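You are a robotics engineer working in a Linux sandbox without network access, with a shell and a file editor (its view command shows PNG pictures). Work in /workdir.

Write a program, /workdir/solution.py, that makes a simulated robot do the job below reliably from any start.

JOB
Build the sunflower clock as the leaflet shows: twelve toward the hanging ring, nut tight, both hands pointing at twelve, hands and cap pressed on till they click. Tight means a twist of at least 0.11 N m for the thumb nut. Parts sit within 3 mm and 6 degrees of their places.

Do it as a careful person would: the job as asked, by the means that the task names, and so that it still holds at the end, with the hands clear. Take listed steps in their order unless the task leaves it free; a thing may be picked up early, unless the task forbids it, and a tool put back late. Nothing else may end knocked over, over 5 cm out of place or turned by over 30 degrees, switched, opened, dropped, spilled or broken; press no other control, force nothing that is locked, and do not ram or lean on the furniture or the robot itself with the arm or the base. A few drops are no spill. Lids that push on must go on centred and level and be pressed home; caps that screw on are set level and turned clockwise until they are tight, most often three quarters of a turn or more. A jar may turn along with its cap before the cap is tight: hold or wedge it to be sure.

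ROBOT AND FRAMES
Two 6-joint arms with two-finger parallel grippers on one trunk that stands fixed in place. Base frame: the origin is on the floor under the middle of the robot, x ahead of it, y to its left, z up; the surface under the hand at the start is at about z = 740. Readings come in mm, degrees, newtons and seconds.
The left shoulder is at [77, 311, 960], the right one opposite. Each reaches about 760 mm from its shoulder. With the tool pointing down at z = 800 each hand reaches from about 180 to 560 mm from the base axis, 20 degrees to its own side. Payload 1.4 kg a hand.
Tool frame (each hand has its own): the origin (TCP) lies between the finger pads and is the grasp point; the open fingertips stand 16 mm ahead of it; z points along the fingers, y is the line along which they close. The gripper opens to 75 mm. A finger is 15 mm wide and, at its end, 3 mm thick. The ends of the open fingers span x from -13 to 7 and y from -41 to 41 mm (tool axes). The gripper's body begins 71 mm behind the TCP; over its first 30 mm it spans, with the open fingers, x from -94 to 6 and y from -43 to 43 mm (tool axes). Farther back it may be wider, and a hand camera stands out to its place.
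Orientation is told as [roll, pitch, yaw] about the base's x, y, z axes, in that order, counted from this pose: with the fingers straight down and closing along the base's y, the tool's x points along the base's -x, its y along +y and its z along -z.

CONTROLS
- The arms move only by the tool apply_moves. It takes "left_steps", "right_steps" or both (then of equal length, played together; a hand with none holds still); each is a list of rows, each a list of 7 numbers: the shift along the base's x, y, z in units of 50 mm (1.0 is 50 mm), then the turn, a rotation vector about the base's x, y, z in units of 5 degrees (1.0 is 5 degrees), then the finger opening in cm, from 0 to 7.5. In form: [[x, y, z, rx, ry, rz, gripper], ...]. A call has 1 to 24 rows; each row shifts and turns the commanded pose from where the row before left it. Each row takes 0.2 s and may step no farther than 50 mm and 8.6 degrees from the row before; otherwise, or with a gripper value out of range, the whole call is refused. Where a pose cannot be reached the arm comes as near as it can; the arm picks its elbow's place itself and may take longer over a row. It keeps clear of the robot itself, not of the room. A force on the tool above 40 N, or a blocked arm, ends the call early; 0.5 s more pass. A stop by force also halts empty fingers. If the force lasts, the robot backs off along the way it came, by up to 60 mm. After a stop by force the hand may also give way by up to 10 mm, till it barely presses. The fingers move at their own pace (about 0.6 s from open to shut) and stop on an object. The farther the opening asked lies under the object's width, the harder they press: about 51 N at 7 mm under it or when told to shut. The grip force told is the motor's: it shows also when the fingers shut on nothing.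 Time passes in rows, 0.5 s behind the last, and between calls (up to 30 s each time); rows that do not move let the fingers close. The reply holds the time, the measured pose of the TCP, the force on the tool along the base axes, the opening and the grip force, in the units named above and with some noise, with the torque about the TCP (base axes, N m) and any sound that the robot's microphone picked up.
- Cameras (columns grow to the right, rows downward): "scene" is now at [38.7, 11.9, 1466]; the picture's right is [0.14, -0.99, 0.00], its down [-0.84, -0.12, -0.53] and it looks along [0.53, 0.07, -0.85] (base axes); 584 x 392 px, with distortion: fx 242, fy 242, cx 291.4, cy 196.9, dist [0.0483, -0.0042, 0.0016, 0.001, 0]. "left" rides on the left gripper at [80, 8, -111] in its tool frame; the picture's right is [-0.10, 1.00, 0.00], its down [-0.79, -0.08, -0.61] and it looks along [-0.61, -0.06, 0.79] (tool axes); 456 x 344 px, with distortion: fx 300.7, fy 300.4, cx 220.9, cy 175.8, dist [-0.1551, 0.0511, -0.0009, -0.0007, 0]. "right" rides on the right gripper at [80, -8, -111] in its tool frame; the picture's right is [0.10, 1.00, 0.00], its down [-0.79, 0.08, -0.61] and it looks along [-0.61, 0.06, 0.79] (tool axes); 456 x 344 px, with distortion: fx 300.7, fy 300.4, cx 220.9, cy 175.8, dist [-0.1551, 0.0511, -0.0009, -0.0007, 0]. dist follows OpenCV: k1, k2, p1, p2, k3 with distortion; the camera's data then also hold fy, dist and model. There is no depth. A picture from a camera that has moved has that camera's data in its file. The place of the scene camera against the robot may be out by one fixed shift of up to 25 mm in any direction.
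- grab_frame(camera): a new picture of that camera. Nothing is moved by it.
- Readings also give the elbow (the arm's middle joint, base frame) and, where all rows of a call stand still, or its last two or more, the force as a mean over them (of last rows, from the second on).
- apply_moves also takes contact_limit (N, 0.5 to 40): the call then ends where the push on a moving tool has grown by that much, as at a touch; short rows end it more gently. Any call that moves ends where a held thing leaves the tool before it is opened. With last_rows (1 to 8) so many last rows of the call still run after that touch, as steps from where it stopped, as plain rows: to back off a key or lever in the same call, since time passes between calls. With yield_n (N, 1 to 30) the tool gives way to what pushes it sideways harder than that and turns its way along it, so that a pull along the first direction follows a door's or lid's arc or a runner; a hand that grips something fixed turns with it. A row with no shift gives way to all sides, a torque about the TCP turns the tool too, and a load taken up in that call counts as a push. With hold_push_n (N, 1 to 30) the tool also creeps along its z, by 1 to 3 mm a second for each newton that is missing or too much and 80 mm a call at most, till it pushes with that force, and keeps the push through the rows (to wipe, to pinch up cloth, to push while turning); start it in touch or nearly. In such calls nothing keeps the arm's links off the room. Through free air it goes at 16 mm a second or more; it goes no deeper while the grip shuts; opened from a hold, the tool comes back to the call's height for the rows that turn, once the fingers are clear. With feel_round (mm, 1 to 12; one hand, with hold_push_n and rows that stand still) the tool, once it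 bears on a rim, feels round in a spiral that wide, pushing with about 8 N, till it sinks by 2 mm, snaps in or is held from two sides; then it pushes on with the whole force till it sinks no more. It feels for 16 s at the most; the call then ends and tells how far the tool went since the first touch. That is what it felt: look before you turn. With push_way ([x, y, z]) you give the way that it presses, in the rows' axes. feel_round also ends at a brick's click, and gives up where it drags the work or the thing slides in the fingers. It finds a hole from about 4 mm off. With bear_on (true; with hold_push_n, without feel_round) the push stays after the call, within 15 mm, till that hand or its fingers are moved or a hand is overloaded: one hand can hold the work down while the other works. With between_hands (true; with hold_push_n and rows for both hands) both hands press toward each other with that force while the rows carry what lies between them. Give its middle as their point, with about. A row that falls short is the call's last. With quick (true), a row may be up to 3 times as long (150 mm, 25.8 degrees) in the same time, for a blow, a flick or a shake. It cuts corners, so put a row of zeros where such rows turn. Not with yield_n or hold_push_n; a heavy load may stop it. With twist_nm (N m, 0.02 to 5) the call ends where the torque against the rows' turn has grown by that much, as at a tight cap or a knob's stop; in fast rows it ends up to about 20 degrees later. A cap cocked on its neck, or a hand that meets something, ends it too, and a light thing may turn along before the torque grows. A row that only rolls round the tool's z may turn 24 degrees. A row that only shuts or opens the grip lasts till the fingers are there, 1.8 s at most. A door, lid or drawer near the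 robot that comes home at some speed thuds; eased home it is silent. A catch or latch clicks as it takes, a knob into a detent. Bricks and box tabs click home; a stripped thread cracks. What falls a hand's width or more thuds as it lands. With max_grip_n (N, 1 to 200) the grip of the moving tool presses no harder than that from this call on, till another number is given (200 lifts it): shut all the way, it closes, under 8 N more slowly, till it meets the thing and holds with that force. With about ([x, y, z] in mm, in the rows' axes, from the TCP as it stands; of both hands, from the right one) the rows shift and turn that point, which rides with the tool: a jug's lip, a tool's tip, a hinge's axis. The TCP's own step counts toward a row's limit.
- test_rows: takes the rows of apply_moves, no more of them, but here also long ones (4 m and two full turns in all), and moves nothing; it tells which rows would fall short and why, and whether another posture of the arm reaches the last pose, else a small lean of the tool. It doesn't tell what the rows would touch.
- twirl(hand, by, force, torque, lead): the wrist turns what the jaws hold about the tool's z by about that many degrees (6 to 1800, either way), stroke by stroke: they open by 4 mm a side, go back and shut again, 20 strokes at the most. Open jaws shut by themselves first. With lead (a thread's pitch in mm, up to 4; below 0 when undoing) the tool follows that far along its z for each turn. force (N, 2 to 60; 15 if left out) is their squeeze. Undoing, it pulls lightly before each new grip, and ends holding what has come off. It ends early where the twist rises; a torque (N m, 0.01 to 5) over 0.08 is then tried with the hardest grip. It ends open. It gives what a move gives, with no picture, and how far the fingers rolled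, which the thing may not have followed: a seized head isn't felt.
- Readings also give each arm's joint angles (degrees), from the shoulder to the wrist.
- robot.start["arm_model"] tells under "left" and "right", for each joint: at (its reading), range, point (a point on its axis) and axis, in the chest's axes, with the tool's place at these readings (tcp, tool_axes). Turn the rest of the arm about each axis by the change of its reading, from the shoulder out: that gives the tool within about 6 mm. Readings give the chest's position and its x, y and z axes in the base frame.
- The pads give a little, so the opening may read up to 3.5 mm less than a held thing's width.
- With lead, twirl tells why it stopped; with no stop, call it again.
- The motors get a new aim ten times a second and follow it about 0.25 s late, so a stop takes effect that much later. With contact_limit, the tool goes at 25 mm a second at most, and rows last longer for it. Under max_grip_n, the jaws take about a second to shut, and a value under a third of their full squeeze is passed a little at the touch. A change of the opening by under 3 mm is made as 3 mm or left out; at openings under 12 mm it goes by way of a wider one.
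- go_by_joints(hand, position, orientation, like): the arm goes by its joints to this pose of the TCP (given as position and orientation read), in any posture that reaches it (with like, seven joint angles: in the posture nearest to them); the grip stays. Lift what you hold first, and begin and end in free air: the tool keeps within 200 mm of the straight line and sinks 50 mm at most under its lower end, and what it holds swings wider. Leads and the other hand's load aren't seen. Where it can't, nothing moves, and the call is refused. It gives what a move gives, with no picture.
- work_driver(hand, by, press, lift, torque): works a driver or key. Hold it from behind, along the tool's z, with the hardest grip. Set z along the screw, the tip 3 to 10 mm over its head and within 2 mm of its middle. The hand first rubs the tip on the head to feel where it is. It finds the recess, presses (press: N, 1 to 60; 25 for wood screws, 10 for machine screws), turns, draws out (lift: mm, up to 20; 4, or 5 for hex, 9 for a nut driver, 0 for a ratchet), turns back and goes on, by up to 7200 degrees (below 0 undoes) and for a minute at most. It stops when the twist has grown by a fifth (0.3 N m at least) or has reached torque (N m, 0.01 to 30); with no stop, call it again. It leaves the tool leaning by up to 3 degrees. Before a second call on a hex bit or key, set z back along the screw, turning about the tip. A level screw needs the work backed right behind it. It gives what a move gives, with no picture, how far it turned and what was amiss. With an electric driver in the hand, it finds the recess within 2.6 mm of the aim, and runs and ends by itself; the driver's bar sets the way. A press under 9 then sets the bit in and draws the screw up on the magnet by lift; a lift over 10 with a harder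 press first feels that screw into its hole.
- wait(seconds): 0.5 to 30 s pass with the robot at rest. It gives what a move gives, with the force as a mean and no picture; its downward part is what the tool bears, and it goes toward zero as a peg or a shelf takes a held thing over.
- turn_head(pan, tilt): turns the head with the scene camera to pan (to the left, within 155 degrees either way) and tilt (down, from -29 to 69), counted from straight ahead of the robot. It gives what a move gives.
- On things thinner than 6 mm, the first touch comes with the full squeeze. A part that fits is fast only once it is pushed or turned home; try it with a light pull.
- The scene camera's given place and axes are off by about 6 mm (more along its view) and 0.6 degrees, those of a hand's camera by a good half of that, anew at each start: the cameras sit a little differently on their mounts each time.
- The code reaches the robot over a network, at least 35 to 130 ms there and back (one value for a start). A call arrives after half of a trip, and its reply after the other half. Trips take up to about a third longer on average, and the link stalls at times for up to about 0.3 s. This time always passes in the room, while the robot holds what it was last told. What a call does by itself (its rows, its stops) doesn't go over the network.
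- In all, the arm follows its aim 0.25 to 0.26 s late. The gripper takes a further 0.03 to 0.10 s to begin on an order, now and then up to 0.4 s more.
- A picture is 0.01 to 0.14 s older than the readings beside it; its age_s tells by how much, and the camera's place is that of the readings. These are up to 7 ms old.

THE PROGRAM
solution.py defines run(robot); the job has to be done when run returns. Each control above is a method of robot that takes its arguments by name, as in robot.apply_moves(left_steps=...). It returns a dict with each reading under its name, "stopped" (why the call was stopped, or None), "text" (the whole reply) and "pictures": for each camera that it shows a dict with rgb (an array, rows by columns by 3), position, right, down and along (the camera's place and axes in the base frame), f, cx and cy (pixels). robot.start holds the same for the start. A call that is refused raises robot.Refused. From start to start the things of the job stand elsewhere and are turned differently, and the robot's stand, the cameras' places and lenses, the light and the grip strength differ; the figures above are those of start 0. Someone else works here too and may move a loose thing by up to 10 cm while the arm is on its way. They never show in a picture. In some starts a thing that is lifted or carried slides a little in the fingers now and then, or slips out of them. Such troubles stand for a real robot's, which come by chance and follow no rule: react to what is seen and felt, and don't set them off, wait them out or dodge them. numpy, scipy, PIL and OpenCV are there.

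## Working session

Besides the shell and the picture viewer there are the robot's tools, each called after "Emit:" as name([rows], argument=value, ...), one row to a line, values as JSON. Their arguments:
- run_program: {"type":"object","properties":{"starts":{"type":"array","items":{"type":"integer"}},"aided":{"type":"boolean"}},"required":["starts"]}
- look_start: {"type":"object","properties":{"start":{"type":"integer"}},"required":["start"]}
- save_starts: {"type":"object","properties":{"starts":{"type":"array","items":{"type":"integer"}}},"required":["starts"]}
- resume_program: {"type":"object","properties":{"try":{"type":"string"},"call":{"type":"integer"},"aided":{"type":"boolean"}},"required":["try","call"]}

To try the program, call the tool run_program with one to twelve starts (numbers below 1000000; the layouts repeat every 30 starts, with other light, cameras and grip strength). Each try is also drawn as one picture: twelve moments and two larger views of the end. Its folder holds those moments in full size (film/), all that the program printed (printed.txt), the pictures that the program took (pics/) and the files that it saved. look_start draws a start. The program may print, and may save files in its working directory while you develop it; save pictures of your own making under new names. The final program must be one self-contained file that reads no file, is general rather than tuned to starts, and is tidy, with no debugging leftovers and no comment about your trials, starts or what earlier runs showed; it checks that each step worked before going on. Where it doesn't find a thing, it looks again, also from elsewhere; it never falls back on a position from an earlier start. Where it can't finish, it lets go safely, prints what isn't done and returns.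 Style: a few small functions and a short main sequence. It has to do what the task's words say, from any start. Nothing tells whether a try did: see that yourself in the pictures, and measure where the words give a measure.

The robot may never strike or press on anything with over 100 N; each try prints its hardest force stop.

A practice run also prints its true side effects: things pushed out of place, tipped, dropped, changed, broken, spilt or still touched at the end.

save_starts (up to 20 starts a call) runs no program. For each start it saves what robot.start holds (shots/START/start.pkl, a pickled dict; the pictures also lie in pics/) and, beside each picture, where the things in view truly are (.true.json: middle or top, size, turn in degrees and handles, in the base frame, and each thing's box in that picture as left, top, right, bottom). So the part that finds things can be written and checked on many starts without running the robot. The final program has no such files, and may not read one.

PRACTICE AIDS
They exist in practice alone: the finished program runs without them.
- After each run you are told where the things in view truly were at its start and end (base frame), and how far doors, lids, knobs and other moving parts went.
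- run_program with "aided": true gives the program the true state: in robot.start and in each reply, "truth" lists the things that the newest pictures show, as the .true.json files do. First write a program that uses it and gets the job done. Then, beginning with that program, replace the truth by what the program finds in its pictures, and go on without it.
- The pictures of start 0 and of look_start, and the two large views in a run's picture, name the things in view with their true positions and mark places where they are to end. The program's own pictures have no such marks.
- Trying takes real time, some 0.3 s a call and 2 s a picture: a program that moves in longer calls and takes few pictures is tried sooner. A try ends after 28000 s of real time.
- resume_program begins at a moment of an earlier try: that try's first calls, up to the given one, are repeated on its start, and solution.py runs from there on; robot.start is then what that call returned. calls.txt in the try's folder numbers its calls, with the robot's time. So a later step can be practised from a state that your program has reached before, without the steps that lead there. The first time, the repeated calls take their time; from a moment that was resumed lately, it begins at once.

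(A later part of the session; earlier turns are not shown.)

```bash
cd /workdir && cat src/e_bench.py
```

```text
# ---------------------------------------------------------------- knowing where things are

ASKEW = 40, 40, 30, 8, 8, 10  # how far a thing may seem out of place before an arm's errors are known


class Thing:
    def __init__(self, part, pose):
        self.part, self.pose = part, pose


class Relief:
    """The heights of what stands on the table, each widened a little, or much."""

    def __init__(self, things):
        heights = np.full((900, 500), TABLE, np.float32)
        solids = [carry(pose, points) for shape, pose in things for _, points in shape.solids]
        for points in sorted(solids, key=lambda points: points[:, 2].max()):
            cv2.fillConvexPoly(heights, cv2.convexHull(np.int32(points[:, :2] / 2 + (0.5, 450.5))), points[:, 2].max())
        self.maps = {wide: cv2.dilate(heights, np.ones((wide + 1,) * 2)) for wide in (2, 12)}

    def under(self, points, wide=2):
        x, y = np.clip(points[:, :2] / 2 + (0.5, 450.5), 0, (499, 899)).astype(int).T
        return self.maps[wide][y, x]

    def resting(self, part, pose):
        """The height at which a part would lie at a place, and how far its pose may differ from that."""
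        rim = carry(pose, part.shape.marks[::4, :3])
        heights = self.under(np.vstack([rim + shift for shift in box((-4, 4), (-4, 4), [0])]))
        low, high = np.percentile(np.where(heights > CRUISE, TABLE, heights), (0, 95))
        if part is BACK:
            return STAR, (5, 5, 2, 0.5, 0.5, 10)
        return (low + high) / 2, (5, 5, 3, 0.7, 0.7, 10) if high - low < 1 else (5, 5, 5, 8, 8, 10)


class Bench:
    """The arms, and what is known of the things on the table."""

    def __init__(self, robot):
        self.robot, self.arms = robot, [Arm(robot, side) for side in SIDES]
        self.tray, self.clock = None, Thing(BACK, None)
        self.loose, self.mounted = [], []  # mounted things have their poses in the clock's axes
        self.scene_shift, self.state = np.zeros(3), None
        self.doubt = np.diag(np.square([0.4, 0.7, 0.7, 4, 2.5, 2.5, 3, 3, 4] * 2 + [30] * 3))  # see learn_errors

    def things(self, but=None):
        """The (shape, pose) pairs of the parts."""
        held = {arm.held: arm.pose @ arm.hold for arm in self.arms if arm.held}
        parts = [(thing, held.get(thing, thing.pose)) for thing in (self.clock, *self.loose)]
        parts += [(thing, self.clock.pose @ thing.pose) for thing in self.mounted]
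        return [(thing.part.shape, pose) for thing, pose in parts if thing is not but]

    def relief(self, but=None):
        return Relief([(TRAY, self.tray), (ROUND_TRAY, self.tray), (STAND, np.eye(4)), *self.things(but)])

    def missing(self, part):
        return (8 if part is PETAL else 1) - sum(thing.part is part for thing in self.loose + self.mounted)

    def find(self, part):
        return next(thing for thing in self.loose if thing.part is part)

    def is_on(self, part):
        return sum(thing.part is part for thing in self.mounted) == (8 if part is PETAL else 1)

    @property
    def work_spot(self):
        """A place on the board that both hands reach well."""
        return np.array([self.tray[0, 3] - 100, 10, STAR])

    def nearest_arm(self, thing):
        return min(self.arms, key=lambda arm: norm(thing.pose[:3, 3] - shoulder(arm.side)))

    def use(self, arm):
        for other in self.arms:
            if other is not arm:
                other.park()

    def spot_clock(self, view, middle, half, step, slack):
        """Searches a picture for the clock, by its face once that is on, else by its hub."""
        part, seat = (FACE, FACE_SEAT) if self.is_on(FACE) else (BACK, np.eye(4))
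        height = STAR + seat[2, 3]
        found = spot(view, part, np.r_[middle[:2], height], half, step, 1, lambda _: (height, slack))
        if not found:
            raise Missed("the clock was not seen")
        return found[0][0] @ inv(seat), found[0][1]

    def overview(self):
        """A picture of the whole table, and the clock's pose in it."""
        self.use(None)
        picture = self.robot.grab_frame(camera="scene")["pictures"]["scene"]
        view = View(picture, white_balance(picture), frame(self.scene_shift) @ camera_pose(picture))
        _, guess = next(search(view, TRAY, "grey", range(-12, 13, 3), np.array([550, 50, BOARD]), (330, 700), 8))
        tray, share = fit([view], TRAY, guess, (40, 40, 15, 0.2, 0.2, 1), (20, 12, 8, 5, 3, 2, 2))
        if share < 0.35:
            raise Missed("the board was not seen")
        self.tray = level(tray, BOARD)
        view.pose = self.tray @ inv(tray) @ view.pose
        clock, score = self.spot_clock(view, carry(self.tray, (-90, 0, 0)), (295, 510), 2.5, (5, 5, 2, 0.1, 0.1, 10))
        if score < 0.3:
            raise Missed("the clock was not seen")
        return view, clock if self.is_on(FACE) else toward_ring(view, clock)

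    def survey(self):
        view, self.clock.pose = self.overview()
        self.loose = []
        for part in (FACE, PETAL, HOUR, MINUTE, CAP, NUT):
            count = self.missing(part)
            view.things = [(ROUND_TRAY, self.tray), *self.things()]
            resting = functools.partial(self.relief().resting, part)
            found = count and spot(view, part, carry(self.tray, (-90, 0, 0)), (295, 510), 2.5, count + 2, resting)
            self.loose += [Thing(part, pose) for pose, score in (found or [])[:count] if score > 0.4]

    def calibrate(self):
        """Finds the arms' errors from views of the clock, and then the scene camera's."""
        self.robot.turn_head(pan=5, tilt=58)
        self.clock.pose = self.overview()[1]
        for arm in self.arms:
            arm.find_fingers()
            self.use(arm)
            for back, height, turn, pitch in ((260, 990, 0, -15), (150, 930, 40, -14), (90, 890, 0, -20),
                                              (150, 900, -40, -26)):
                place = self.clock.pose[:3, 3]
                arm.travel(frame((*place[:2], height), bearing(place - shoulder(arm.side)) + turn)
                           @ frame((-back, 0, 0), pitch=pitch) @ FLIP)
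                self.sight_clock(arm, ASKEW)
                self.learn_errors(arm, moved=False)
        self.scene_shift[:2] += (self.clock.pose - self.overview()[1])[:2, 3]
        self.survey()

    def sight_clock(self, arm, slack=(10, 10, 5, 0.7, 0.7, 10)):
        """Looks where the clock is, and searches round that place if it isn't there."""
        view, last = arm.look(), self.clock.pose
        own = view.things

        def match(guess):
            self.clock.pose = guess
            view.things = own + self.things(but=self.clock)
            return fit([view], BACK_SHAPE, guess, slack)

        pose, share = match(last)
        if share < 0.65:
            view.things = own
            found = self.spot_clock(view, last[:3, 3], (250, 250), 2, slack)[0]
            found = found @ frame(yaw=45 * round(wrap(heading(last) - heading(found)) / 45))
            guesses = [found] + [swung(last, view.eye, found[:3, 3]) @ frame(yaw=yaw) for yaw in (0, -10, 10)]
            pose, share = max([(pose, share), *map(match, guesses[:4 if slack is ASKEW else 1])], key=second)
        self.clock.pose = pose if share > 0.5 else last
        if share <= 0.5:
            raise Missed("the clock is not where it was")

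    def learn_errors(self, arm, moved=True):
        """The clock, as just seen, lies level at a known height; a Kalman filter draws the arms' errors from that."""
        seen, own = inv(arm.pose) @ self.clock.pose, np.arange(9) + 9 * self.arms.index(arm)

        def miss(x):
            return gap(frame((x[18], x[19], STAR), x[20]), arm.pose_at(arm.joints, x[own]) @ seen)

        if self.state is None or moved:
            self.state = np.r_[self.arms[0].errors, self.arms[1].errors, self.clock.pose[:2, 3],
                               heading(self.clock.pose)]
        slopes = rates(miss, self.state)
        for moved in (moved, True):
            doubt = self.doubt + np.diag(np.square([0.05] * 18 + [50.0 * moved] * 3))
            weights = inv(slopes @ doubt @ slopes.T + np.diag(np.square([1.5] * 3 + [0.3] * 3)))
            if miss(self.state) @ weights @ miss(self.state) < 40:
                break
        gain, before = doubt @ slopes.T @ weights, self.state
        for _ in range(3):
            self.state = before - gain @ (miss(self.state) - slopes @ (self.state - before))
        self.doubt = doubt - gain @ slopes @ doubt
        self.arms[0].errors, self.arms[1].errors = self.state[:9], self.state[9:18]
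        self.clock.pose = arm.pose @ seen

    def sight_hold(self, arm, slack=(3, 1, 2, 0.5, 6, 2)):
        """Looks how the held part sits in the hand, where it may slide and turn between the pads."""
        pads = inv(arm.hold) @ frame(TIP - (0, 0, 5))
        pose, share = fit([arm.look(self.things(but=arm.held))], arm.held.part.shape, arm.pose @ arm.hold, slack,
                          (20, 12, 8, 5, 3, 2, 2), pads)
        if share < 0.4:
            raise Missed(f"the {arm.held.part.name} is not in the hand")
        arm.hold = inv(arm.pose) @ pose

    def sight(self, arm, thing):
        """Makes sure of a thing's pose from close by."""
        if thing is self.clock:
            return self.sight_clock(arm)
        pose, share = fit([arm.look(self.things(but=thing))], thing.part.shape, thing.pose, (4, 4, 2, 0.7, 0.7, 3))
        if share < 0.5:
            raise Missed(f"the {thing.part.name} is not where it was")
        thing.pose = pose

    def locate(self, arm, thing):
        """Looks closely for a thing round its last place."""
        if thing is self.clock:
            self.sight_clock(arm)
            return self.learn_errors(arm)
        view = arm.look(self.things(but=thing))
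        resting = functools.partial(self.relief(but=thing).resting, thing.part)
        found = spot(view, thing.part, thing.pose[:3, 3], (130, 130), 1.5, 3, resting)
        pose, score = max(found or [(thing.pose, 0)], key=lambda one: one[1] - apart(one[0], thing.pose) / 300)
        if score < 0.5:
            raise Missed(f"the {thing.part.name} is not where it was")
        thing.pose = pose


# ---------------------------------------------------------------- choosing grips

ROOM = 7  # between an open finger and the part
PITCHES = (-10, 3, -22, -34, 16, 28)
BODY = np.vstack([box(range(-94, 11, 20), range(-48, 49, 16), [-68]), box((58, 80, 102), (-30, -10, 10, 30), (-89, -133)),
                  box((-85, -5), (-40, 40), (-160, -240))])
Plan = namedtuple("Plan", "arm tool target kind")


def grip(part, turn, pitch):
    """The tool's pose in a part's axes, with the fingertips' lowest edge at the part's hold."""
    return frame(part.hold + np.array([0, 0, abs(pitch) * 0.07]), turn, pitch) @ FLIP @ frame(-TIP)


def strain(relief, arm, tool, opening, rise=0):
    """How awkward a tool pose is; infinite if it, or a rise above it, is out of reach or something is in the way."""
    top = raised(tool, rise)
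    if norm(tool[:3, 3] - shoulder(arm.side)) > 790 or (margin := joint_margin(q := joints_for(arm.side, top))) < 0:
        return np.inf
    if (margin := min(margin, joint_margin(arm.joints_at(top)))) < 0:
        return np.inf
    tips, body = carry(tool, fingers(opening).marks[::5, :3]), carry(tool, BODY)
    sunk = (relief.under(tips) - tips[:, 2]).max()
    if sunk > 6 or (relief.under(body, 12) - body[:, 2]).max() > -6:
        return np.inf
    return 10 / (margin + 3) + max(sunk, 0) / 3 + abs(tilt(tool @ FLIP) - 10) / 15 + abs(q[5]) / 300


def holds(relief, part, poses, ways, rise=0):
    """For each (arm, turn, pitch) that can hold a part at one of some poses: the least strain, and that pose."""
    best = {}
    for way in ways:
        tool = grip(part, *way[1:])
        costs = [strain(relief, way[0], pose @ tool, part.width + 2 * ROOM, rise) for pose in poses]
        if min(costs, default=np.inf) < np.inf:
            best[way] = min(costs), poses[np.argmin(costs)]
    return best


def alike(part, pose):
    """The poses of a part that can't be told from one pose."""
    return [pose @ frame(yaw=yaw) for yaw in (ALL_ROUND if len(part.turns) == 1 else [0])]


def spare_places(bench, relief, thing):
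    """Free, flat places for a thing, clear of the clock's way to the work spot; the nearest come first."""
    radius = thing.part.shape.radius
    way = np.linspace(bench.clock.pose[:2, 3], bench.work_spot[:2], 8)
    disc = lathe(*[(r, 0) for r in np.linspace(3, max(radius + 6, 35), 6)], sides=30)
    places = []
    for place in box(range(250, 600, 15), bench.tray[1, 3] + np.arange(-450, 451, 15), [0]):
        heights = relief.under(place + disc)
        if np.ptp(heights) < 1 and heights[0] < BOARD + 1 and norm(way - place[:2], axis=1).min() > 155 + radius:
            places.append(place + (0, 0, heights[0]))

    def awkward(place):
        return norm(place - thing.pose[:3, 3]) / 3 + max(60, min(abs(norm(place - shoulder(s)) - 480) for s in SIDES))

    chosen = []
    for place in sorted(places, key=awkward):
        if all(norm(place - other) > 60 for other in chosen):
            chosen.append(place)
    return chosen[:8]


def plan(bench, thing, goal, aside=False):
    """How to take a thing to its goal, or else to a place from which it can be taken there. None if out of reach."""
    part, relief = thing.part, bench.relief(but=thing)
    ways = list(itertools.product(bench.arms, part.turns, PITCHES))
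    takes = holds(relief, part, alike(part, thing.pose), ways)
    sets = holds(relief, part, alike(part, goal), [way for way in ways if part is not PETAL or way[1] == 180],
                 part.entries[0][0] + 5)

    def best(first, then):
        return min(((way, first[way][0] + then[way][0]) for way in first if way in then), key=second, default=(None, 50))

    way, target = best(takes, sets)[0], None
    if way and not aside:
        target = sets[way][1]
    elif takes and part is not BACK:
        least = np.inf
        for rank, place in enumerate(spare_places(bench, relief, thing)):
            for yaw in range(0, 360, 30) if len(part.turns) > 1 else [0]:
                there = holds(relief, part, alike(part, frame(place, yaw)), {**takes, **sets})
                (one, cost), more = best(takes, there), best(there, sets)[1]
                if one and cost + more + rank / 8 < least:
                    way, target, least = one, there[one][1], cost + more + rank / 8
            if least < 3 + rank:
                break
    if target is not None:
        thing.pose = takes[way][1]
        return Plan(way[0], thing.pose @ grip(part, *way[1:]), target, "set" if apart(target, goal) < 1 else "move")


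def plan_drag(bench, thing):
    """How to draw a thing that can't be gripped to a spare place, with the shut fingers' tips on top of it."""
    part, relief = thing.part, bench.relief(but=thing)
    arm = bench.nearest_arm(thing)
    outline_points = carry(thing.pose, part.shape.marks[::4, :3])
    floor = relief.under(outline_points).max()

    def bumps(place):
        shifts = np.linspace(0, place - thing.pose[:3, 3], 20)
        return sum(relief.under(outline_points + shift, 12).max() > max(floor, BOARD) + 1 for shift in shifts) + (
            20 * (place[2] > floor + 1))

    place = min(spare_places(bench, relief, thing), key=bumps)
    target = frame(place, heading(thing.pose))
    options = []
    for touch, lean, turn in itertools.product(part.touches, (-25, 0, 20, 30, 38, 45, 50), (0, 90, -90)):
        point = carry(thing.pose, touch)
        tool = frame(point, bearing(point - shoulder(arm.side)), -lean) @ frame(yaw=turn) @ FLIP @ frame(-TIP)
        overhang = floor - relief.under(point + box((-6, 6), (-6, 6), [0])).min()
        options.append((tool, strain(relief, arm, tool, 0) + norm(touch[:2] - part.hold[:2]) / 30 + overhang / 4))
    tool, cost = min(options, key=second)
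    if cost == np.inf:
        raise Missed(f"the {part.name} is out of reach")
    return Plan(arm, tool, target, "drag")
```

```bash
cd /workdir && cat src/f_steps.py; cat dev/build.py dev/e4.py; ls dev
```

```text
# ---------------------------------------------------------------- handling

HOVER = 60
PECKS = [(0, 0), (0, 0), (1, 0), (-1, 0), (0, 1), (0, -1), (1.5, 1.5), (-1.5, -1.5), (1.5, -1.5), (-1.5, 1.5)]


def close_in(bench, thing, choose):
    """Hovers over a thing and looks at it closely, till the plan chosen for it stays the same."""
    step = choose()
    for _ in range(4):
        bench.use(step.arm)
        step.arm.opening = 75
        step.arm.travel(raised(step.tool, HOVER))
        bench.locate(step.arm, thing)
        last, step = step, choose()
        if step.arm is last.arm and abs(gap(last.tool, step.tool)).max() < 40:
            return step
    raise Missed(f"no grip on the {thing.part.name} was found")


def pick(bench, thing, arm, tool):
    """Grips a thing, with the fingertips down on what it lies on."""
    part, hold = thing.part, inv(thing.pose) @ tool
    arm.opening = part.width + 2 * ROOM
    arm.slide(raised(tool, 22))
    bench.sight(arm, thing)
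    place = carry(thing.pose @ hold, TIP)
    arm.settle(TIP, place + (0, 0, 4))
    arm.edge(TIP, (place - carry(arm.pose, TIP)) * (0, 0, 1) - (0, 0, 0 if part is BACK else 4))
    if (carry(arm.pose, TIP) - place)[2] > 4:
        raise Missed(f"the fingers did not get down beside the {part.name}")
    arm.set_opening(0)
    if abs(arm.width + 1 - part.width) > 4:
        raise Missed(f"the {part.name} was not caught")
    arm.held, arm.hold = thing, inv(arm.pose) @ thing.pose


def let_go(arm, rise=30):
    if arm.held:
        arm.held.pose, arm.held = arm.pose @ arm.hold, None
    arm.set_opening(min(arm.width + 2 * ROOM, 75))
    arm.slide(raised(arm.pose, rise))


def lift(bench, thing, arm, tool):
    pick(bench, thing, arm, tool)
    tips = carry(arm.pose, box((-2, 6), [0], [16]))
    guess = arm.pose @ arm.hold
    guess[2, 3] = tips[:, 2].min() - thing.part.hold[2]
    arm.hold = inv(arm.pose) @ guess
    bench.sight_hold(arm, (3, 3, 0.5, 0.5, 1, 10))
    arm.slide(raised(arm.pose, 15))


def set_down(arm, pose):
    tool = pose @ inv(arm.hold)
    arm.travel(raised(tool, 12))
    arm.slide(raised(tool, -6), 8, learn=False)
    let_go(arm)


def drag(thing, arm, tool, target):
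    """Draws a thing along with the shut fingers' tips on top of it."""
    arm.opening = 0
    arm.slide(raised(tool, 12))
    arm.slide(raised(tool, -8), 8, learn=False)
    point = carry(tool, TIP) + target[:3, 3] - thing.pose[:3, 3]
    point[2] = carry(tool, TIP)[2]
    end = frame(point, bearing(point - shoulder(arm.side)), -10) @ FLIP @ frame(-TIP)
    arm.follow(arm.line(raised(tool, -8), raised(end, -8), 12), learn=False)
    arm.slide(raised(arm.pose, 30))
    thing.pose = target


def fetch(bench, thing, goal, aside=False):
    """Takes a thing into a hand that can bring it to its goal, or else only moves it out of the way."""
    for _ in range(5):
        step = close_in(bench, thing, lambda: plan(bench, thing, goal, aside) or plan_drag(bench, thing))
        if step.kind == "drag":
            drag(thing, *step[:3])
            continue
        lift(bench, thing, step.arm, step.tool)
        if step.kind == "set":
            return step.arm, inv(goal) @ step.target
        set_down(step.arm, step.target)
        if aside:
            return None
    raise Missed(f"the {thing.part.name} can't be brought to its place")


def shift_clock(bench, goal):
    """Slides the clock back over the board by its boss."""
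    step = close_in(bench, bench.clock, lambda: plan(bench, bench.clock, goal))
    pick(bench, bench.clock, step.arm, step.tool)
    step.arm.slide(goal @ inv(step.arm.hold), 15, learn=False)
    let_go(step.arm, HOVER)
    bench.sight_clock(step.arm)


def lower(bench, arm, seat, point, entry, tolerance):
    """Lowers the held part by eye, in small steps, and tells whether it got in at a height over its seat."""
    waits = 6
    while True:
        bench.sight_clock(arm)
        goal, pose = bench.clock.pose @ seat, arm.pose @ arm.hold
        shift, turn = carry(goal, point) - carry(pose, point), wrap(heading(goal) - heading(pose))
        clear, turn = -shift[2] - entry, turn * (abs(turn) > 0.8 and len(arm.held.part.turns) > 1)
        if clear < -2.5 or arm.bears:
            return clear < -2.5
        drop = np.clip(clear * 0.6, 2, 10)
        if clear < 2.5 and waits and (norm(shift[:2]) > tolerance or turn):
            waits, drop = waits - 1, 0
        arm.edge(carry(arm.hold, point), np.r_[shift[:2], -drop], turn)


def over(bench, arm, seat, height):
    """The tool's pose with the held part at a height over its seat."""
    return raised(bench.clock.pose @ seat, height) @ inv(arm.hold)


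def approach(bench, arm, seat, aside=0):
    """Brings the held part over its seat, or beside it, and looks at both."""
    arm.travel(over(bench, arm, seat, arm.held.part.entries[0][0] + 22) @ frame((0, aside, 0)))
    bench.sight_hold(arm)
    bench.locate(arm, bench.clock)
    arm.slide(over(bench, arm, seat, arm.held.part.entries[0][0] + (22 if aside else 7)))


def insert(bench, arm, seat, entries, point=ORIGIN):
    """Threads a point of the held part through some entries."""
    for entry, tolerance in entries:
        for peck in PECKS:
            bench.sight_hold(arm)
            if lower(bench, arm, seat @ frame((*peck, 0)), point, entry, tolerance):
                break
            arm.slide(over(bench, arm, seat, entry + 5))
        else:
            raise Missed(f"the {arm.held.part.name} did not go in")


def rest_on(bench, arm, seat):
    arm.slide(raised(arm.pose, (over(bench, arm, seat, -3) - arm.pose)[2, 3]), 6, learn=False)


def mount(bench, arm, seat):
    thing = arm.held
    let_go(arm, 45)
    bench.loose.remove(thing)
    thing.pose = seat
    bench.mounted.append(thing)
    bench.sight_clock(arm)
    view = arm.look(bench.things(but=thing))
    pose, share = fit([view], thing.part.shape, bench.clock.pose @ seat, (5, 5, 2, 3, 3, 5))
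    return gap(bench.clock.pose @ seat, pose), share


# ---------------------------------------------------------------- the steps

def free_slot(bench, petal, clock):
    """The free slot that suits the hand nearest to a petal, and how far it is turned from facing that hand."""
    side = bench.nearest_arm(petal).side
    facing = bearing(shoulder(side) - clock[:3, 3])
    slots = [(slot, wrap(heading(clock @ slot) - facing)) for slot in SLOTS
             if all(thing.pose is not slot for thing in bench.mounted)]
    return min(slots, key=lambda one: SIDES[side] * one[1] if abs(one[1]) < 85 else 100 + abs(one[1]))


def centre_clock(bench):
    """Brings the clock back to where both hands reach it."""
    goal = frame(bench.work_spot, heading(bench.clock.pose))
    way = np.linspace(bench.clock.pose[:2, 3], goal[:2, 3], 6)
    for thing in bench.loose:
        distances = norm(carry(thing.pose, thing.part.shape.points)[:, None, :2] - way, axis=2).min(0)
        if distances[-1] < 150 or distances.min() < 100:
            place = goal @ free_slot(bench, thing, goal)[0] if thing.part is PETAL else raised(goal, 10)
            fetch(bench, thing, place, aside=True)
    if apart(bench.clock.pose, goal) > 20:
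        shift_clock(bench, goal)


def set_petal(bench):
    petal = min((thing for thing in bench.loose if thing.part is PETAL),
                key=lambda thing: (bench.nearest_arm(thing).side == "left", apart(thing.pose, bench.clock.pose)))
    slot, turn = free_slot(bench, petal, bench.clock.pose)
    if abs(turn) > 85:
        shift_clock(bench, frame(bench.work_spot, heading(bench.clock.pose) - np.clip(turn, -110, 110)))
        slot, turn = free_slot(bench, petal, bench.clock.pose)
    arm, _ = fetch(bench, petal, bench.clock.pose @ slot)
    approach(bench, arm, slot)
    insert(bench, arm, slot, PETAL.entries, np.array([-37.0, 0, 0]))
    rest_on(bench, arm, slot)
    mount(bench, arm, slot)


def set_face(bench):
    arm, _ = fetch(bench, bench.find(FACE), bench.clock.pose @ FACE_SEAT)
    approach(bench, arm, FACE_SEAT, 130 * SIDES[arm.side])
    for height in (62, 45, 25):  # the face hides the clock till it is well down
        arm.settle(arm.hold[:3, 3], carry(bench.clock.pose @ FACE_SEAT, (0, 0, height)), 1.5)
    insert(bench, arm, FACE_SEAT, FACE.entries[1:])
    rest_on(bench, arm, FACE_SEAT)
    mount(bench, arm, FACE_SEAT)


def run(robot):
    bench = Bench(robot)
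    bench.calibrate()
    centre_clock(bench)
    for _ in range(8):
        set_petal(bench)
"""build.py lib|dev|final|<name> [try call]   (resume from the last mark at that call)"""
import sys,glob,pickle,base64,zlib
mode=sys.argv[1]
src=''.join(open(f).read() for f in sorted(glob.glob('/workdir/src/*.py')))
shim=open('/workdir/dev/shim.py').read()
open('/workdir/dev/lib.py','w').write(src+shim)
if mode=='lib': sys.exit()
if mode!='final':
    src+='\n'+shim
    if mode!='dev': src+='\n'+open(f'/workdir/dev/{mode}.py').read()
    src+='\n'+open('/workdir/dev/traces.py').read()
    if len(sys.argv)>2:
        d=glob.glob(f'/workdir/runs/{sys.argv[2]}*')[0]
        marks=[m for m in pickle.load(open(d+'/log.pkl','rb'))['marks'] if m[0]==int(sys.argv[3])]
        print('resume',d,[m[1] for m in marks])
        src+=f"\nRESUME = zlib.decompress(base64.b64decode({base64.b64encode(zlib.compress(marks[-1][2]))!r}))\n"
open('/workdir/solution.py','w').write(src)
compile(src,'solution.py','exec')
def main(bench):
    if bench.clock.pose is None:
        bench.calibrate()
        centre_clock(bench)
        set_petal(bench)
        set_petal(bench)
    if not bench.is_on(FACE):
        set_face(bench)
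    arm, turn = fetch(bench, bench.find(NUT), bench.clock.pose @ NUT_SEAT)
    approach(bench, arm, NUT_SEAT @ turn)
    insert(bench, arm, NUT_SEAT @ turn, NUT.entries)
an1.py
build.py
cal1.py
cal2.py
cal3.py
cal4.py
cal5.py
clockcal.pkl
crop.py
dq.py
e1.py
e2.py
e3.py
e4.py
em.py
facecal.pkl
fit0.py
fits.py
kin.py
kin0.py
lib.py
mock.py
mont.py
say.sh
shim.py
st.py
starterr.pkl
t1.py
t2.py
traces.py
truecam.py
ts.py
ts2.py
tsurvey.py
util.py
```

```bash
cd /workdir && cat dev/shim.py dev/traces.py dev/st.py dev/fits.py dev/say.sh; ls runs; ls runs/021*/ | head -30
```

```text
# ---------------------------------------------------------------- development shim
import pickle, time, os, traceback, base64, zlib
np.set_printoptions(precision=1, suppress=True, linewidth=200)
LOG, FITS, MARKS = [], [], []
NOW = {"t": 0.0, "n": 0, "pic": 0, "truth": [], "bench": None, "loud": True}
ALL_PARTS = {p.name: p for p in (BACK, PETAL, FACE, NUT, HOUR, MINUTE, CAP)}
RESUME = None
TRUE_NAMES = {"petal": "wooden petal", "face": "seed face", "cap": "end cap"}


def shape_name(shape):
    for k, v in globals().items():
        if v is shape:
            return k
    for w in range(-3, 80):
        if fingers(w) is shape:
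            return f"fingers({w})"


class Spy:
    def __init__(self, robot):
        self.real, self.start, self.Refused = robot, robot.start, robot.Refused

    def __getattr__(self, name):
        if name.startswith("__") or name == "real":

        def call(**kw):
            r = getattr(self.real, name)(**kw)
            NOW["n"] += 1
            NOW["t"] = r.get("t", NOW["t"])
            NOW["reply"] = r
            if r.get("pictures"):
                NOW["pic"] = NOW["n"]
                NOW["truth"] = r.get("truth", [])
            b = NOW["bench"]
            LOG.append((NOW["n"], name, kw, {k: v for k, v in r.items() if k != "pictures"},
                        b and [(a.aim.copy(), a.errors.copy()) for a in b.arms]))
            extra = [l for l in r["text"].split("\n") if l and not l.startswith(("left_", "right_", "chest", "head", "t:")) and "joints allow" not in l]
            if extra and name != "grab_frame":
                say("   >>", name, " | ".join(extra)[:300])
            return r
        return call


def say(*a):
    line = " ".join(str(x) for x in [f"[{NOW['n']} {NOW['t']:.0f}s]", *[round(float(x), 2) if isinstance(x, (float, np.floating)) else x for x in a]])
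    with open("say.txt", "a") as f:
        f.write(line + "\n")


def pp(P):
    return np.r_[P[:3, 3], heading(P)]


def true_near(thing, pose):
    t = [t for t in NOW["truth"] if t["name"] == TRUE_NAMES.get(thing.part.name, thing.part.name)]
    if not t:
        return ""
    t = min(t, key=lambda t: norm(np.array(t["centre"]) - pose[:3, 3]))
    return f"true {t['centre']} {t['yaw']} tilt {t['tilt']}"


def state(b):
    things = [b.clock, *b.loose, *b.mounted]
    idx = lambda t: None if t is None else [i for i, u in enumerate(things) if u is t][0]
    return pickle.dumps(dict(
        bench={k: v for k, v in vars(b).items() if k not in ("robot", "arms", "clock", "loose", "mounted")},
        things=[{**vars(t), "part": t.part.name} for t in things], nloose=len(b.loose),
        arms=[{**{k: v for k, v in vars(a).items() if k not in ("robot", "picture")}, "held": idx(a.held)} for a in b.arms], n=NOW["n"], t=NOW["t"]))


def restore(blob, robot):
    d = pickle.loads(blob)
    b = Bench.__new__(Bench)
    vars(b).update(d["bench"], robot=robot)
    things = []
    for t in d["things"]:
        th = Thing(ALL_PARTS[t["part"]], t["pose"])
        vars(th).update({k: v for k, v in t.items() if k != "part"})
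        things.append(th)
    b.clock, b.loose, b.mounted = things[0], things[1:1 + d["nloose"]], things[1 + d["nloose"]:]
    for t in b.mounted:
        t.pose = next((s for s in SLOTS if np.allclose(s, t.pose)), t.pose)
    b.arms = []
    for a in d["arms"]:
        arm = Arm.__new__(Arm)
        vars(arm).update(a, robot=robot, picture=None, held=None if a["held"] is None else things[a["held"]])
        b.arms.append(arm)
    NOW["n"], NOW["t"], NOW["bench"] = d["n"], d["t"], b
    return b


def dump():
    pickle.dump(dict(log=LOG, fits=FITS, marks=MARKS), open("log.pkl", "wb"))


def brief(x):
    if isinstance(x, Thing):
        return f"{x.part.name}{pp(x.pose)}"
    if isinstance(x, Arm):
        return x.side[0].upper()
    if isinstance(x, Part):
        return x.name
    if isinstance(x, Plan):
        return f"{x.kind} {x.arm.side[0].upper()} tool{pp(x.tool @ FLIP)} lean {tilt(x.tool @ FLIP):.0f} to{pp(x.target)}"
    if isinstance(x, np.ndarray):
        return str(pp(x) if x.shape == (4, 4) else x)
    if isinstance(x, (tuple, list)):
        return "(" + " ".join(brief(y) for y in x) + ")"
    if isinstance(x, (float, np.floating)):
        return f"{x:.2f}"
    if isinstance(x, Bench) or callable(x):
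        return ""
    return str(x)


def trace(owner, name, after=None, before=True, mark=True):
    ns = globals() if owner is None else None
    f = ns.get(name) if ns else getattr(owner, name, None)
    if f is None:
        return

    @functools.wraps(f)
    def g(*a, **k):
        if mark and NOW["bench"] and NOW["bench"].clock.pose is not None:
            MARKS.append((NOW["n"], name, state(NOW["bench"])))
        if before:
            say(name, *[brief(x) for x in a])
        pre = NOW["bench"] and dict(clock=NOW["bench"].clock.pose, holds=[x.hold for x in NOW["bench"].arms])
        try:
            r = f(*a, **k)
        except Missed as e:
            if not getattr(e, "told", 0):
                say("  MISSED in", name, e)
                e.told = 1
            raise
        if after:
            after(r, pre, *a, **k)
        return r
    if ns:
        ns[name] = g
    else:
        setattr(owner, name, g)


_fit = fit


def fit(views, shape, guess, slack, reaches=(12, 8, 5, 3, 2, 2), axes=np.eye(4)):
    pose, share = _fit(views, shape, guess, slack, reaches, axes)
    FITS.append(dict(n=NOW["pic"], views=[(getattr(v, "number", None), v.pose.copy(), [(shape_name(s), p.copy()) for s, p in v.things]) for v in views],
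                     shape=shape_name(shape), guess=guess.copy(), slack=slack, reaches=reaches, axes=axes, pose=pose, share=share))
    NOW["share"] = share
    return pose, share


_view = View.__init__


def _view_init(self, *a, **k):
    _view(self, *a, **k)
    self.number = NOW["pic"]


View.__init__ = _view_init
_bench = Bench.__init__


def _bench_init(self, robot):
    _bench(self, robot)
    NOW["bench"] = self


Bench.__init__ = _bench_init

ret = lambda r, pre, *a, **k: say("  ->", brief(r))
for _n in "attempt centre_clock set_petal set_face screw_nut press_on shift_clock fetch set_down drag approach insert lift put_away".split():
    trace(None, _n)
trace(None, "close_in", ret, before=False, mark=False)
trace(None, "mount", ret)
trace(None, "pick", lambda r, pre, b, th, arm, tool: say("  picked at", carry(inv(th.pose) @ arm.pose, TIP), "w", arm.width, "F", arm.force), before=False, mark=False)
trace(Bench, "sight_clock", lambda r, pre, b, arm, *a, **k: NOW.get("quiet") or say("  clock", pp(b.clock.pose), "d", gap(pre["clock"], b.clock.pose), "tilt", tilt(b.clock.pose), "share", NOW["share"], true_near(b.clock, b.clock.pose)), before=False, mark=False)
trace(Bench, "learn_errors", lambda r, pre, b, arm, *a, **k: say("  errors", arm.errors, "clock", pp(b.clock.pose), "tilt", tilt(b.clock.pose)), before=False, mark=False)
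trace(Bench, "sight", lambda r, pre, b, arm, th: say("  sight", brief(th), NOW["share"]), before=False, mark=False)
_lower = lower
def lower(*a, **k):
    NOW["quiet"] = 1
    try:
        r = _lower(*a, **k)
        say("  lower ->", r)
        return r
    finally:
        NOW["quiet"] = 0
trace(Bench, "sight_hold", lambda r, pre, b, arm, *a, **k: say("  hold", np.r_[arm.hold[:3, 3]], "d", gap(pre["holds"][b.arms.index(arm)], arm.hold), "share", NOW["share"], "at", pp(arm.pose @ arm.hold), "tilt", tilt(arm.pose @ arm.hold), true_near(arm.held, arm.pose @ arm.hold)), before=False, mark=False)
trace(Bench, "locate", lambda r, pre, b, arm, th: say("  located", brief(th), "tilt", tilt(th.pose), true_near(th, th.pose)), before=False, mark=False)
trace(Bench, "survey", lambda r, pre, b: say("survey", b.scene_shift, "tray", pp(b.tray), "clock", pp(b.clock.pose), *[brief(t) for t in b.loose]), before=False, mark=False)
trace(Arm, "find_fingers", lambda r, pre, arm: say("  mount", gap(arm.told_mount, arm.mount), NOW["share"]), before=False, mark=False)
trace(Arm, "edge", lambda r, pre, arm, point, shift, turn=0: say("     edge", np.array2string(shift, precision=2), turn * 1.0, "z", carry(arm.pose, point)[2] - STAR, "sh", NOW["share"], "lag", arm.aim - arm.joints, "F", arm.force), before=False, mark=False)
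_run = run


def run(robot):
    robot = Spy(robot)
    t0 = time.time()
    try:
        if "main" in globals():
            main(restore(RESUME, robot) if RESUME else Bench(robot))
        else:
            if RESUME:
                Bench.__init__ = lambda self, robot: (vars(self).update(vars(restore(RESUME, robot))), NOW.update(bench=self))[0]
                Bench.calibrate = lambda self: None
            _run(robot)
    except Exception:
        say(traceback.format_exc())
        print(traceback.format_exc()[-700:])
    finally:
        if NOW["bench"] and NOW["bench"].clock.pose is not None:
            MARKS.append((NOW["n"], "end", state(NOW["bench"])))
        dump()
        print("calls", NOW["n"], "sim", NOW["t"], "real", round(time.time() - t0), "cpu", round(time.process_time()))
import sys;sys.path.insert(0,'/workdir/dev')
from fits import *
def bench_at(t,n=None,name=None):
    M=load(t)['marks']
    m=[m for m in M if (n is None or m[0]==n) and (name is None or m[1]==name)][-1]
    return restore(m[2],None)
"""fits.py try [n ...|a-b] [shape=NAME] [s=2] [cols=3] [crop=0] : overlay of the last fit(s) in each picture"""
import sys,glob;sys.path.insert(0,'/workdir/dev')
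from util import *
import lib
from lib import *
def run_dir(t): return glob.glob(f'/workdir/runs/{t}*')[0]
def load(t): return pickle.load(open(run_dir(t)+'/log.pkl','rb'))
_g={}
def pic_file(t,number):
    d=run_dir(t);L=_g.setdefault(t,None) or load(t);_g[t]=L
    ns=[l[0] for l in L['log'] if l[1]=='grab_frame']
    fs=sorted(glob.glob(f'{d}/pics/*.png'),key=lambda f:int(f.split('/')[-1].split('_')[0]))[-len(ns):]
    return fs[ns.index(number)]
def view_of(t,number,pose,things):
    d=run_dir(t);L=_g.setdefault(t,None) or load(t);_g[t]=L
    f=pic_file(t,number);cam=f[:-4].split('_')[-1];p=loadpic(f)
    if cam=='scene' or not L['marks']: g=white_balance(p)
    else: g=[a for a in pickle.loads(L['marks'][-1][2])['arms'] if a['side']==cam][0]['gains']
    return View(p,g,pose,[(eval(s),P) for s,P in things])
if __name__=='__main__':
    t=sys.argv[1];opt=dict(s='2',cols='3',crop='0',shape='',all='');ns=[]
    for a in sys.argv[2:]:
        if '=' in a: k,v=a.split('=');opt[k]=v
        elif '-' in a: ns+=range(int(a.split('-')[0]),int(a.split('-')[1])+1)
        else: ns.append(int(a))
    F=[f for f in load(t)['fits'] if (not ns or f['n'] in ns) and opt['shape'] in f['shape']]
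    if not opt['all']:
        best={}
        for f in F:
            k=f['n'],f['shape']
            if k not in best or f['share']>best[k]['share']: best[k]=f
        F=list(best.values())
    ims=[]
    for f in F:
        v=view_of(t,*f['views'][0]);im=draw(v,eval(f['shape']),f['pose'],float(opt['s']),crop=int(opt['crop']))
        if v.rgb.shape[0]==344: im=im[::-1,::-1].copy()
        cv2.putText(im,f"{f['n']} {f['shape']} {f['share']:.2f}",(4,16),0,.55,(255,0,255),2);ims.append(im)
    sheet(ims,int(opt['cols']));print(len(ims))
#!/bin/bash
# say.sh try [from-call] [width]
awk -v n=${2:-0} '{k=substr($1,2)+0} /^\[/ && k>=n' /workdir/runs/$1*/say.txt | cut -c1-${3:-200}
002_start1
004_start9
005_start9
006_start9
007_start9
008_start0
009_start0
010_start0
011_start0
012_start0
013_start0
014_start0
015_start0
016_start0
017_start0
018_start0
019_start0
020_start0
021_start0
calls.txt
film
film.png
log.pkl
pics
printed.txt
say.txt
solution.py
```

```bash
cd /workdir && cat runs/021*/printed.txt | tail -40 | cut -c1-250; bash dev/say.sh 021 150 200 | tail -90
```

```text
Traceback (most recent call last):
  File "solution.py", line 1417, in run
    main(restore(RESUME, robot) if RESUME else Bench(robot))
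    ~~~~^^^^^^^^^^^^^^^^^^^^^^^^^^^^^^^^^^^^^^^^^^^^^^^^^^^^
  File "solution.py", line 1382, in main
    approach(bench, arm, NUT_SEAT @ turn)
    ~~~~~~~~^^^^^^^^^^^^^^^^^^^^^^^^^^^^^
  File "solution.py", line 1328, in g
    r = f(*a, **k)
  File "solution.py", line 1107, in approach
    bench.sight_hold(arm)
    ~~~~~~~~~~~~~~~~^^^^^
  File "solution.py", line 1328, in g
    r = f(*a, **k)
  File "solution.py", line 838, in sight_hold
    raise Missed(f"the {arm.held.part.name} is not in the hand")
<run_path>.Missed: the thumb nut is not in the hand

calls 216 sim 268.4 real 333 cpu 17
[150 199s]   lower -> True
[151 200s] mount  R [ -32.5  -78.5    0.  -112.5]
[154 203s]   clock [455.5  26.5 774.9   4.1] d [ 1.3 -0.6  3.4 -0.1 -0.3  0. ] tilt 0.26 share 0.91 true [467.0, 26.0, 794.0] -87.0 tilt 0
[154 203s]   -> ([ 0.2 -0.6  0.   0.   0.1 -0.4] 1.00)
[154 203s] set_face 
[154 203s] fetch  face[ 611.7 -129.5  751.6    0.1] [455.6  26.5 784.9   4.1]
[156 207s]   located face[ 612.8 -134.5  745.9    0.1] tilt 0.49 true [608.0, -134.0, 758.0] -90.0 tilt 0
[156 207s]   -> set R tool[ 606.3 -138.2  767.6   30.2] lean 34 to[455.6  26.5 784.9   4.1]
[156 207s] lift  face[ 612.8 -134.5  745.9    0.1] R [ 606.3 -138.2  767.6 -149.8]
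[158 209s]   sight face[ 610.9 -134.2  744.2    0.3] 0.99
[159 210s]      edge [ -3.75  -1.38 -24.65] 0.0 z -18.36 sh 0.99 lag [-0.2  1.2  0.1 -1.2 -0.3  0.7] F [-2.1  0.2  1.1]
[160 211s]      edge [ 2.05 -0.44  0.  ] 0.0 z -17.8 sh 0.99 lag [-0.1  1.2 -0.  -1.2 -0.7  0.7] F [-2.8 -1.9  2.1]
[161 212s]      edge [ 0.69 -1.43  0.  ] 0.0 z -17.23 sh 0.99 lag [-0.1  1.2  0.1 -0.9 -0.4  0.7] F [-0.5 -1.8  2. ]
[162 213s]      edge [-1.66 -0.63 -0.21] 0.0 z -17.31 sh 0.99 lag [-0.1  1.2  0.1  0.7 -0.3  0.7] F [1.1 0.5 1.1]
[163 214s]      edge [-1.45 -1.04 -0.13] 0.0 z -18.09 sh 0.99 lag [ 0.   1.2 -0.1  0.8 -0.6  0.7] F [-2.3 -1.1  1.3]
[164 215s]      edge [ 0.   -0.   -7.35] 0.0 z -19.76 sh 0.99 lag [ 0.   1.9 -0.1 -1.3 -0.5  0.7] F [-4.6 -1.4  4.4]
[165 216s]   picked at [-0.2 -0.1  9. ] w 34.4 F [-5.1 -2.5  4.2]
[166 216s]   hold [ 5.9  0.3 23.4] d [ 0.3  0.3 -1.1 -0.3  0.1  0.4] share 0.97 at [ 610.4 -134.3  744.2    0.7] tilt 0.33 true [609.0, -136.0, 758.0] -90.0 tilt 0
[167 217s] approach  R [ 0.  0. 10.  0.] -130
[169 220s]   hold [ 5.9  0.3 23.6] d [ 0.1  0.1 -0.2 -0.  -0.   0.1] share 0.93 at [525.1 -82.4 861.2   4.6] tilt 0.36 true [523.0, -84.0, 869.0] -87.0 tilt 1
[169 220s]   clock [456.3  25.5 773.8   4. ] d [ 0.7 -1.1 -1.1 -0.5 -0.3 -0.1] tilt 0.33 share 0.95 true [467.0, 26.0, 794.0] -87.0 tilt 0
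[169 220s]   errors [-0.2  0.7  0.5  9.5  2.4  2.6 -0.6 -0.8  1. ] clock [456.2  25.7 773.7   3.9] tilt 0.24
[169 220s]   located clock back[456.2  25.7 773.7   3.9] tilt 0.24 true [467.0, 26.0, 794.0] -87.0 tilt 0
[171 224s]      edge [  0.69   3.76 -11.63] 0.0 z 74.13 sh 0.95 lag [ 0.   1.1 -0.2 -1.6  0.8 -0.8] F [-2.7 -2.9 -0.9]
[172 225s]      edge [ 2.39  3.51 -1.45] 0.0 z 75.38 sh 0.95 lag [ 0.   1.2 -0.  -1.2  1.  -0.7] F [-0.9 -1.6  2.4]
[173 226s]      edge [-1.56 -0.79 -2.7 ] 0.0 z 68.85 sh 0.95 lag [-0.   0.9 -0.  -0.   1.  -0.5] F [-4.  -4.2 -0.2]
[174 227s]      edge [1.98 1.65 0.  ] 0.0 z 69.06 sh 0.95 lag [ 0.   0.9  0.  -1.5 -0.3 -0.5] F [-0.9 -1.9  0.3]
[175 228s]      edge [1.29 2.53 0.  ] 0.0 z 69.74 sh 0.95 lag [-0.   0.9 -0.  -1.5  0.8 -0.6] F [-1.6 -3.3 -0.2]
[176 229s]      edge [ -0.04   0.48 -14.07] 0.0 z 55.8 sh 0.95 lag [ 0.   0.8 -0.2 -1.3  0.8 -0.5] F [-3.7 -3.  -0.2]
[177 230s]      edge [  0.58   0.32 -20.13] 0.0 z 36.5 sh 0.95 lag [-0.   0.8 -0.1 -1.7 -0.4 -0.5] F [-2.9 -2.   0.2]
[178 231s]      edge [ 1.9   2.45 -0.82] 0.0 z 37.8 sh 0.95 lag [ 0.   1.  -0.1 -1.5  0.6 -0.6] F [-2.4 -2.4  0.3]
[179 232s]      edge [-0.83 -0.61 -2.12] 0.0 z 37.28 sh 0.95 lag [-0.   1.2  0.   0.4  0.6 -0.4] F [-1.3 -2.6  0. ]
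[179 232s] insert  R [ 0.  0. 10.  0.] ((13 0.50))
[180 232s]   hold [ 5.9  0.3 23.6] d [-0.   0.  -0.  -0.  -0.1  0.1] share 0.96 at [455.6  25.8 810.1   3.9] tilt 3.16 true [456.0, 24.0, 820.0] -87.0 tilt 4
[181 233s]      edge [-1.05  1.33 -9.28] 0.0 z 26.95 sh 0.87 lag [ 0.1  1.   0.3 -1.3  0.6 -0.6] F [0.  0.  1.3]
[183 234s]      edge [ 2.15  1.89 -3.01] -0.0 z 27.57 sh 0.88 lag [-0.   1.3  0.5 -1.1 -0.4 -0.5] F [-0.2 -0.6  2.6]
[185 235s]      edge [-1.42 -1.52 -3.66] -0.0 z 23.48 sh 0.86 lag [-0.1  1.3  0.4  0.3 -0.4 -0.4] F [0.5 0.1 2.5]
[187 236s]      edge [-0.39 -0.58  0.  ] -0.0 z 22.42 sh 0.88 lag [ 0.   1.2  0.4  0.4 -0.6 -0.5] F [-2.  -1.   1.3]
[189 237s]      edge [ 0.2 -0.  -2. ] -0.0 z 21.51 sh 0.87 lag [ 0.   1.3  0.3 -1.  -0.6 -0.4] F [-1.4 -1.5  0.8]
[191 238s]      edge [ 0.3   0.12 -2.  ] 0.0 z 19.59 sh 0.89 lag [ 0.   1.3  0.4 -1.1 -0.6 -0.5] F [-2.  -1.5  1.4]
[193 240s]      edge [ 0.31  0.1  -2.  ] 0.0 z 19.41 sh 0.89 lag [-0.1  1.5  0.4 -1.  -0.6 -0.4] F [-0.1 -0.8  2.4]
[195 241s]      edge [-0.83 -0.79  0.  ] 0.0 z 18.97 sh 0.93 lag [ 0.   1.5  0.4  0.3 -0.7 -0.5] F [ 0.1 -1.2  1.2]
[196 241s]   lower -> True
[197 242s] mount  R [ 0.  0. 10.  0.]
[200 245s]   clock [456.2  26.4 775.    4. ] d [ 1.6 -0.3  4.1 -0.2 -0.3 -0. ] tilt 0.42 share 0.88 true [467.0, 26.0, 794.0] -87.0 tilt 0
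[200 245s]   -> ([ 0.2  0.6 -0.9 -1.2 -0.3 -1. ] 0.91)
[200 245s] fetch  thumb nut[485.1 445.  750.1   0.1] [456.1  26.5 803.    4. ]
[203 254s]   located thumb nut[486.1 439.9 746.4  -0.3] tilt 0.08 true [485.0, 437.0, 753.0] -90.0 tilt 0
[203 254s]   -> set L tool[485.3 439.6 763.2  14.6] lean 10 to[456.1  26.5 803.  -41. ]
[203 254s] lift  thumb nut[486.1 439.9 746.4  14.7] L [ 485.3  439.6  763.2 -165.4]
[205 256s]   sight thumb nut[486.7 439.7 746.   14.7] 0.89
[206 257s]      edge [  0.11  -2.33 -19.1 ] 0.0 z -22.89 sh 0.89 lag [-0.1  1.5 -0.2 -0.4 -0.8  0.5] F [0.4 0.6 3.7]
[207 258s]      edge [ 1.85 -0.34  0.  ] 0.0 z -22.99 sh 0.89 lag [ 0.   1.5  0.  -0.7 -1.1  0.5] F [-1.3 -0.4  3.6]
[208 259s]      edge [ 1.75 -0.04  0.  ] 0.0 z -23.09 sh 0.89 lag [ 0.   1.5  0.  -1.1 -1.2  0.5] F [-1.6 -0.4  3.8]
[209 260s]      edge [ 1.65 -0.04  0.  ] 0.0 z -23.1 sh 0.89 lag [-0.   1.5 -0.  -1.3 -1.3  0.5] F [-0.8 -0.1  5. ]
[210 261s]      edge [ 1.53 -0.02  0.  ] 0.0 z -22.89 sh 0.89 lag [ 0.   1.6 -0.  -1.7 -1.5  0.4] F [-2.3 -1.3  4.3]
[211 262s]      edge [ 0.    0.   -7.39] 0.0 z -23.29 sh 0.89 lag [-0.   2.5  0.  -2.5 -1.5  0.4] F [-2.2 -0.6  6.8]
[212 263s]   picked at [-0.5  2.6  3.4] w 25.9 F [-1.6 -0.3  7.2]
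[213 263s]   hold [ 3.1  0.1 16.9] d [-1.4  2.7 -0.4 -0.   0.3  0.2] share 0.83 at [484.4 442.5 748.4  14.9] tilt 0.52 true [485.0, 441.0, 754.0] -90.0 tilt 0
[214 264s] approach  L [  0.   0.  28. -45.]
[216 268s]   MISSED in sight_hold the thumb nut is not in the hand
[216 268s] Traceback (most recent call last):
```

```bash
cd /workdir && cat dev/util.py && python dev/fits.py 021 205 213 216 s=2 cols=2 && echo ok
```

```text
import sys,json,pickle,cv2,numpy as np
sys.path.insert(0,'/workdir/dev')
np.set_printoptions(precision=2,suppress=True,linewidth=170)
def loadpic(path):
    d=json.load(open(path[:-4]+'.json')); d={k:(np.array(v) if isinstance(v,list) else v) for k,v in d.items()}
    d['rgb']=cv2.imread(path)[:,:,::-1].copy(); return d

def draw(view,shape,pose,s=2,im=None,crop=0):
    import lib
    if im is None: im=cv2.resize((view.rgb[:,:,::-1]*255).astype(np.uint8),None,fx=s,fy=s,interpolation=cv2.INTER_CUBIC)
    m,c,px,n=lib.outline(view,shape,pose)
    if len(m):
        off,sure=lib.find_edges(view,c,px,n,2)
        for u,o,w in zip(px,off,sure):
            cv2.circle(im,tuple(np.int32(((u+.5)*s-.5)*16)),12,(255,0,0) if w>.2 and abs(o)<1 else (255,0,255),-1,cv2.LINE_AA,4)
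    if crop:
        u=np.int32(view.project(pose[:3,3])*s);im=cv2.copyMakeBorder(im,crop,crop,crop,crop,0);u=np.clip(u,0,np.array(im.shape[1::-1])-2*crop);im=im[u[1]:u[1]+2*crop,u[0]:u[0]+2*crop]
    return im
def sheet(ims,cols,out='/tmp/a.png'):
    H=max(i.shape[0] for i in ims);W=max(i.shape[1] for i in ims);M=np.zeros((-(-len(ims)//cols)*H,cols*W,3),np.uint8)
    for k,i in enumerate(ims): M[k//cols*H:k//cols*H+i.shape[0],k%cols*W:k%cols*W+i.shape[1]]=i
    cv2.imwrite(out,M)
3
ok
```

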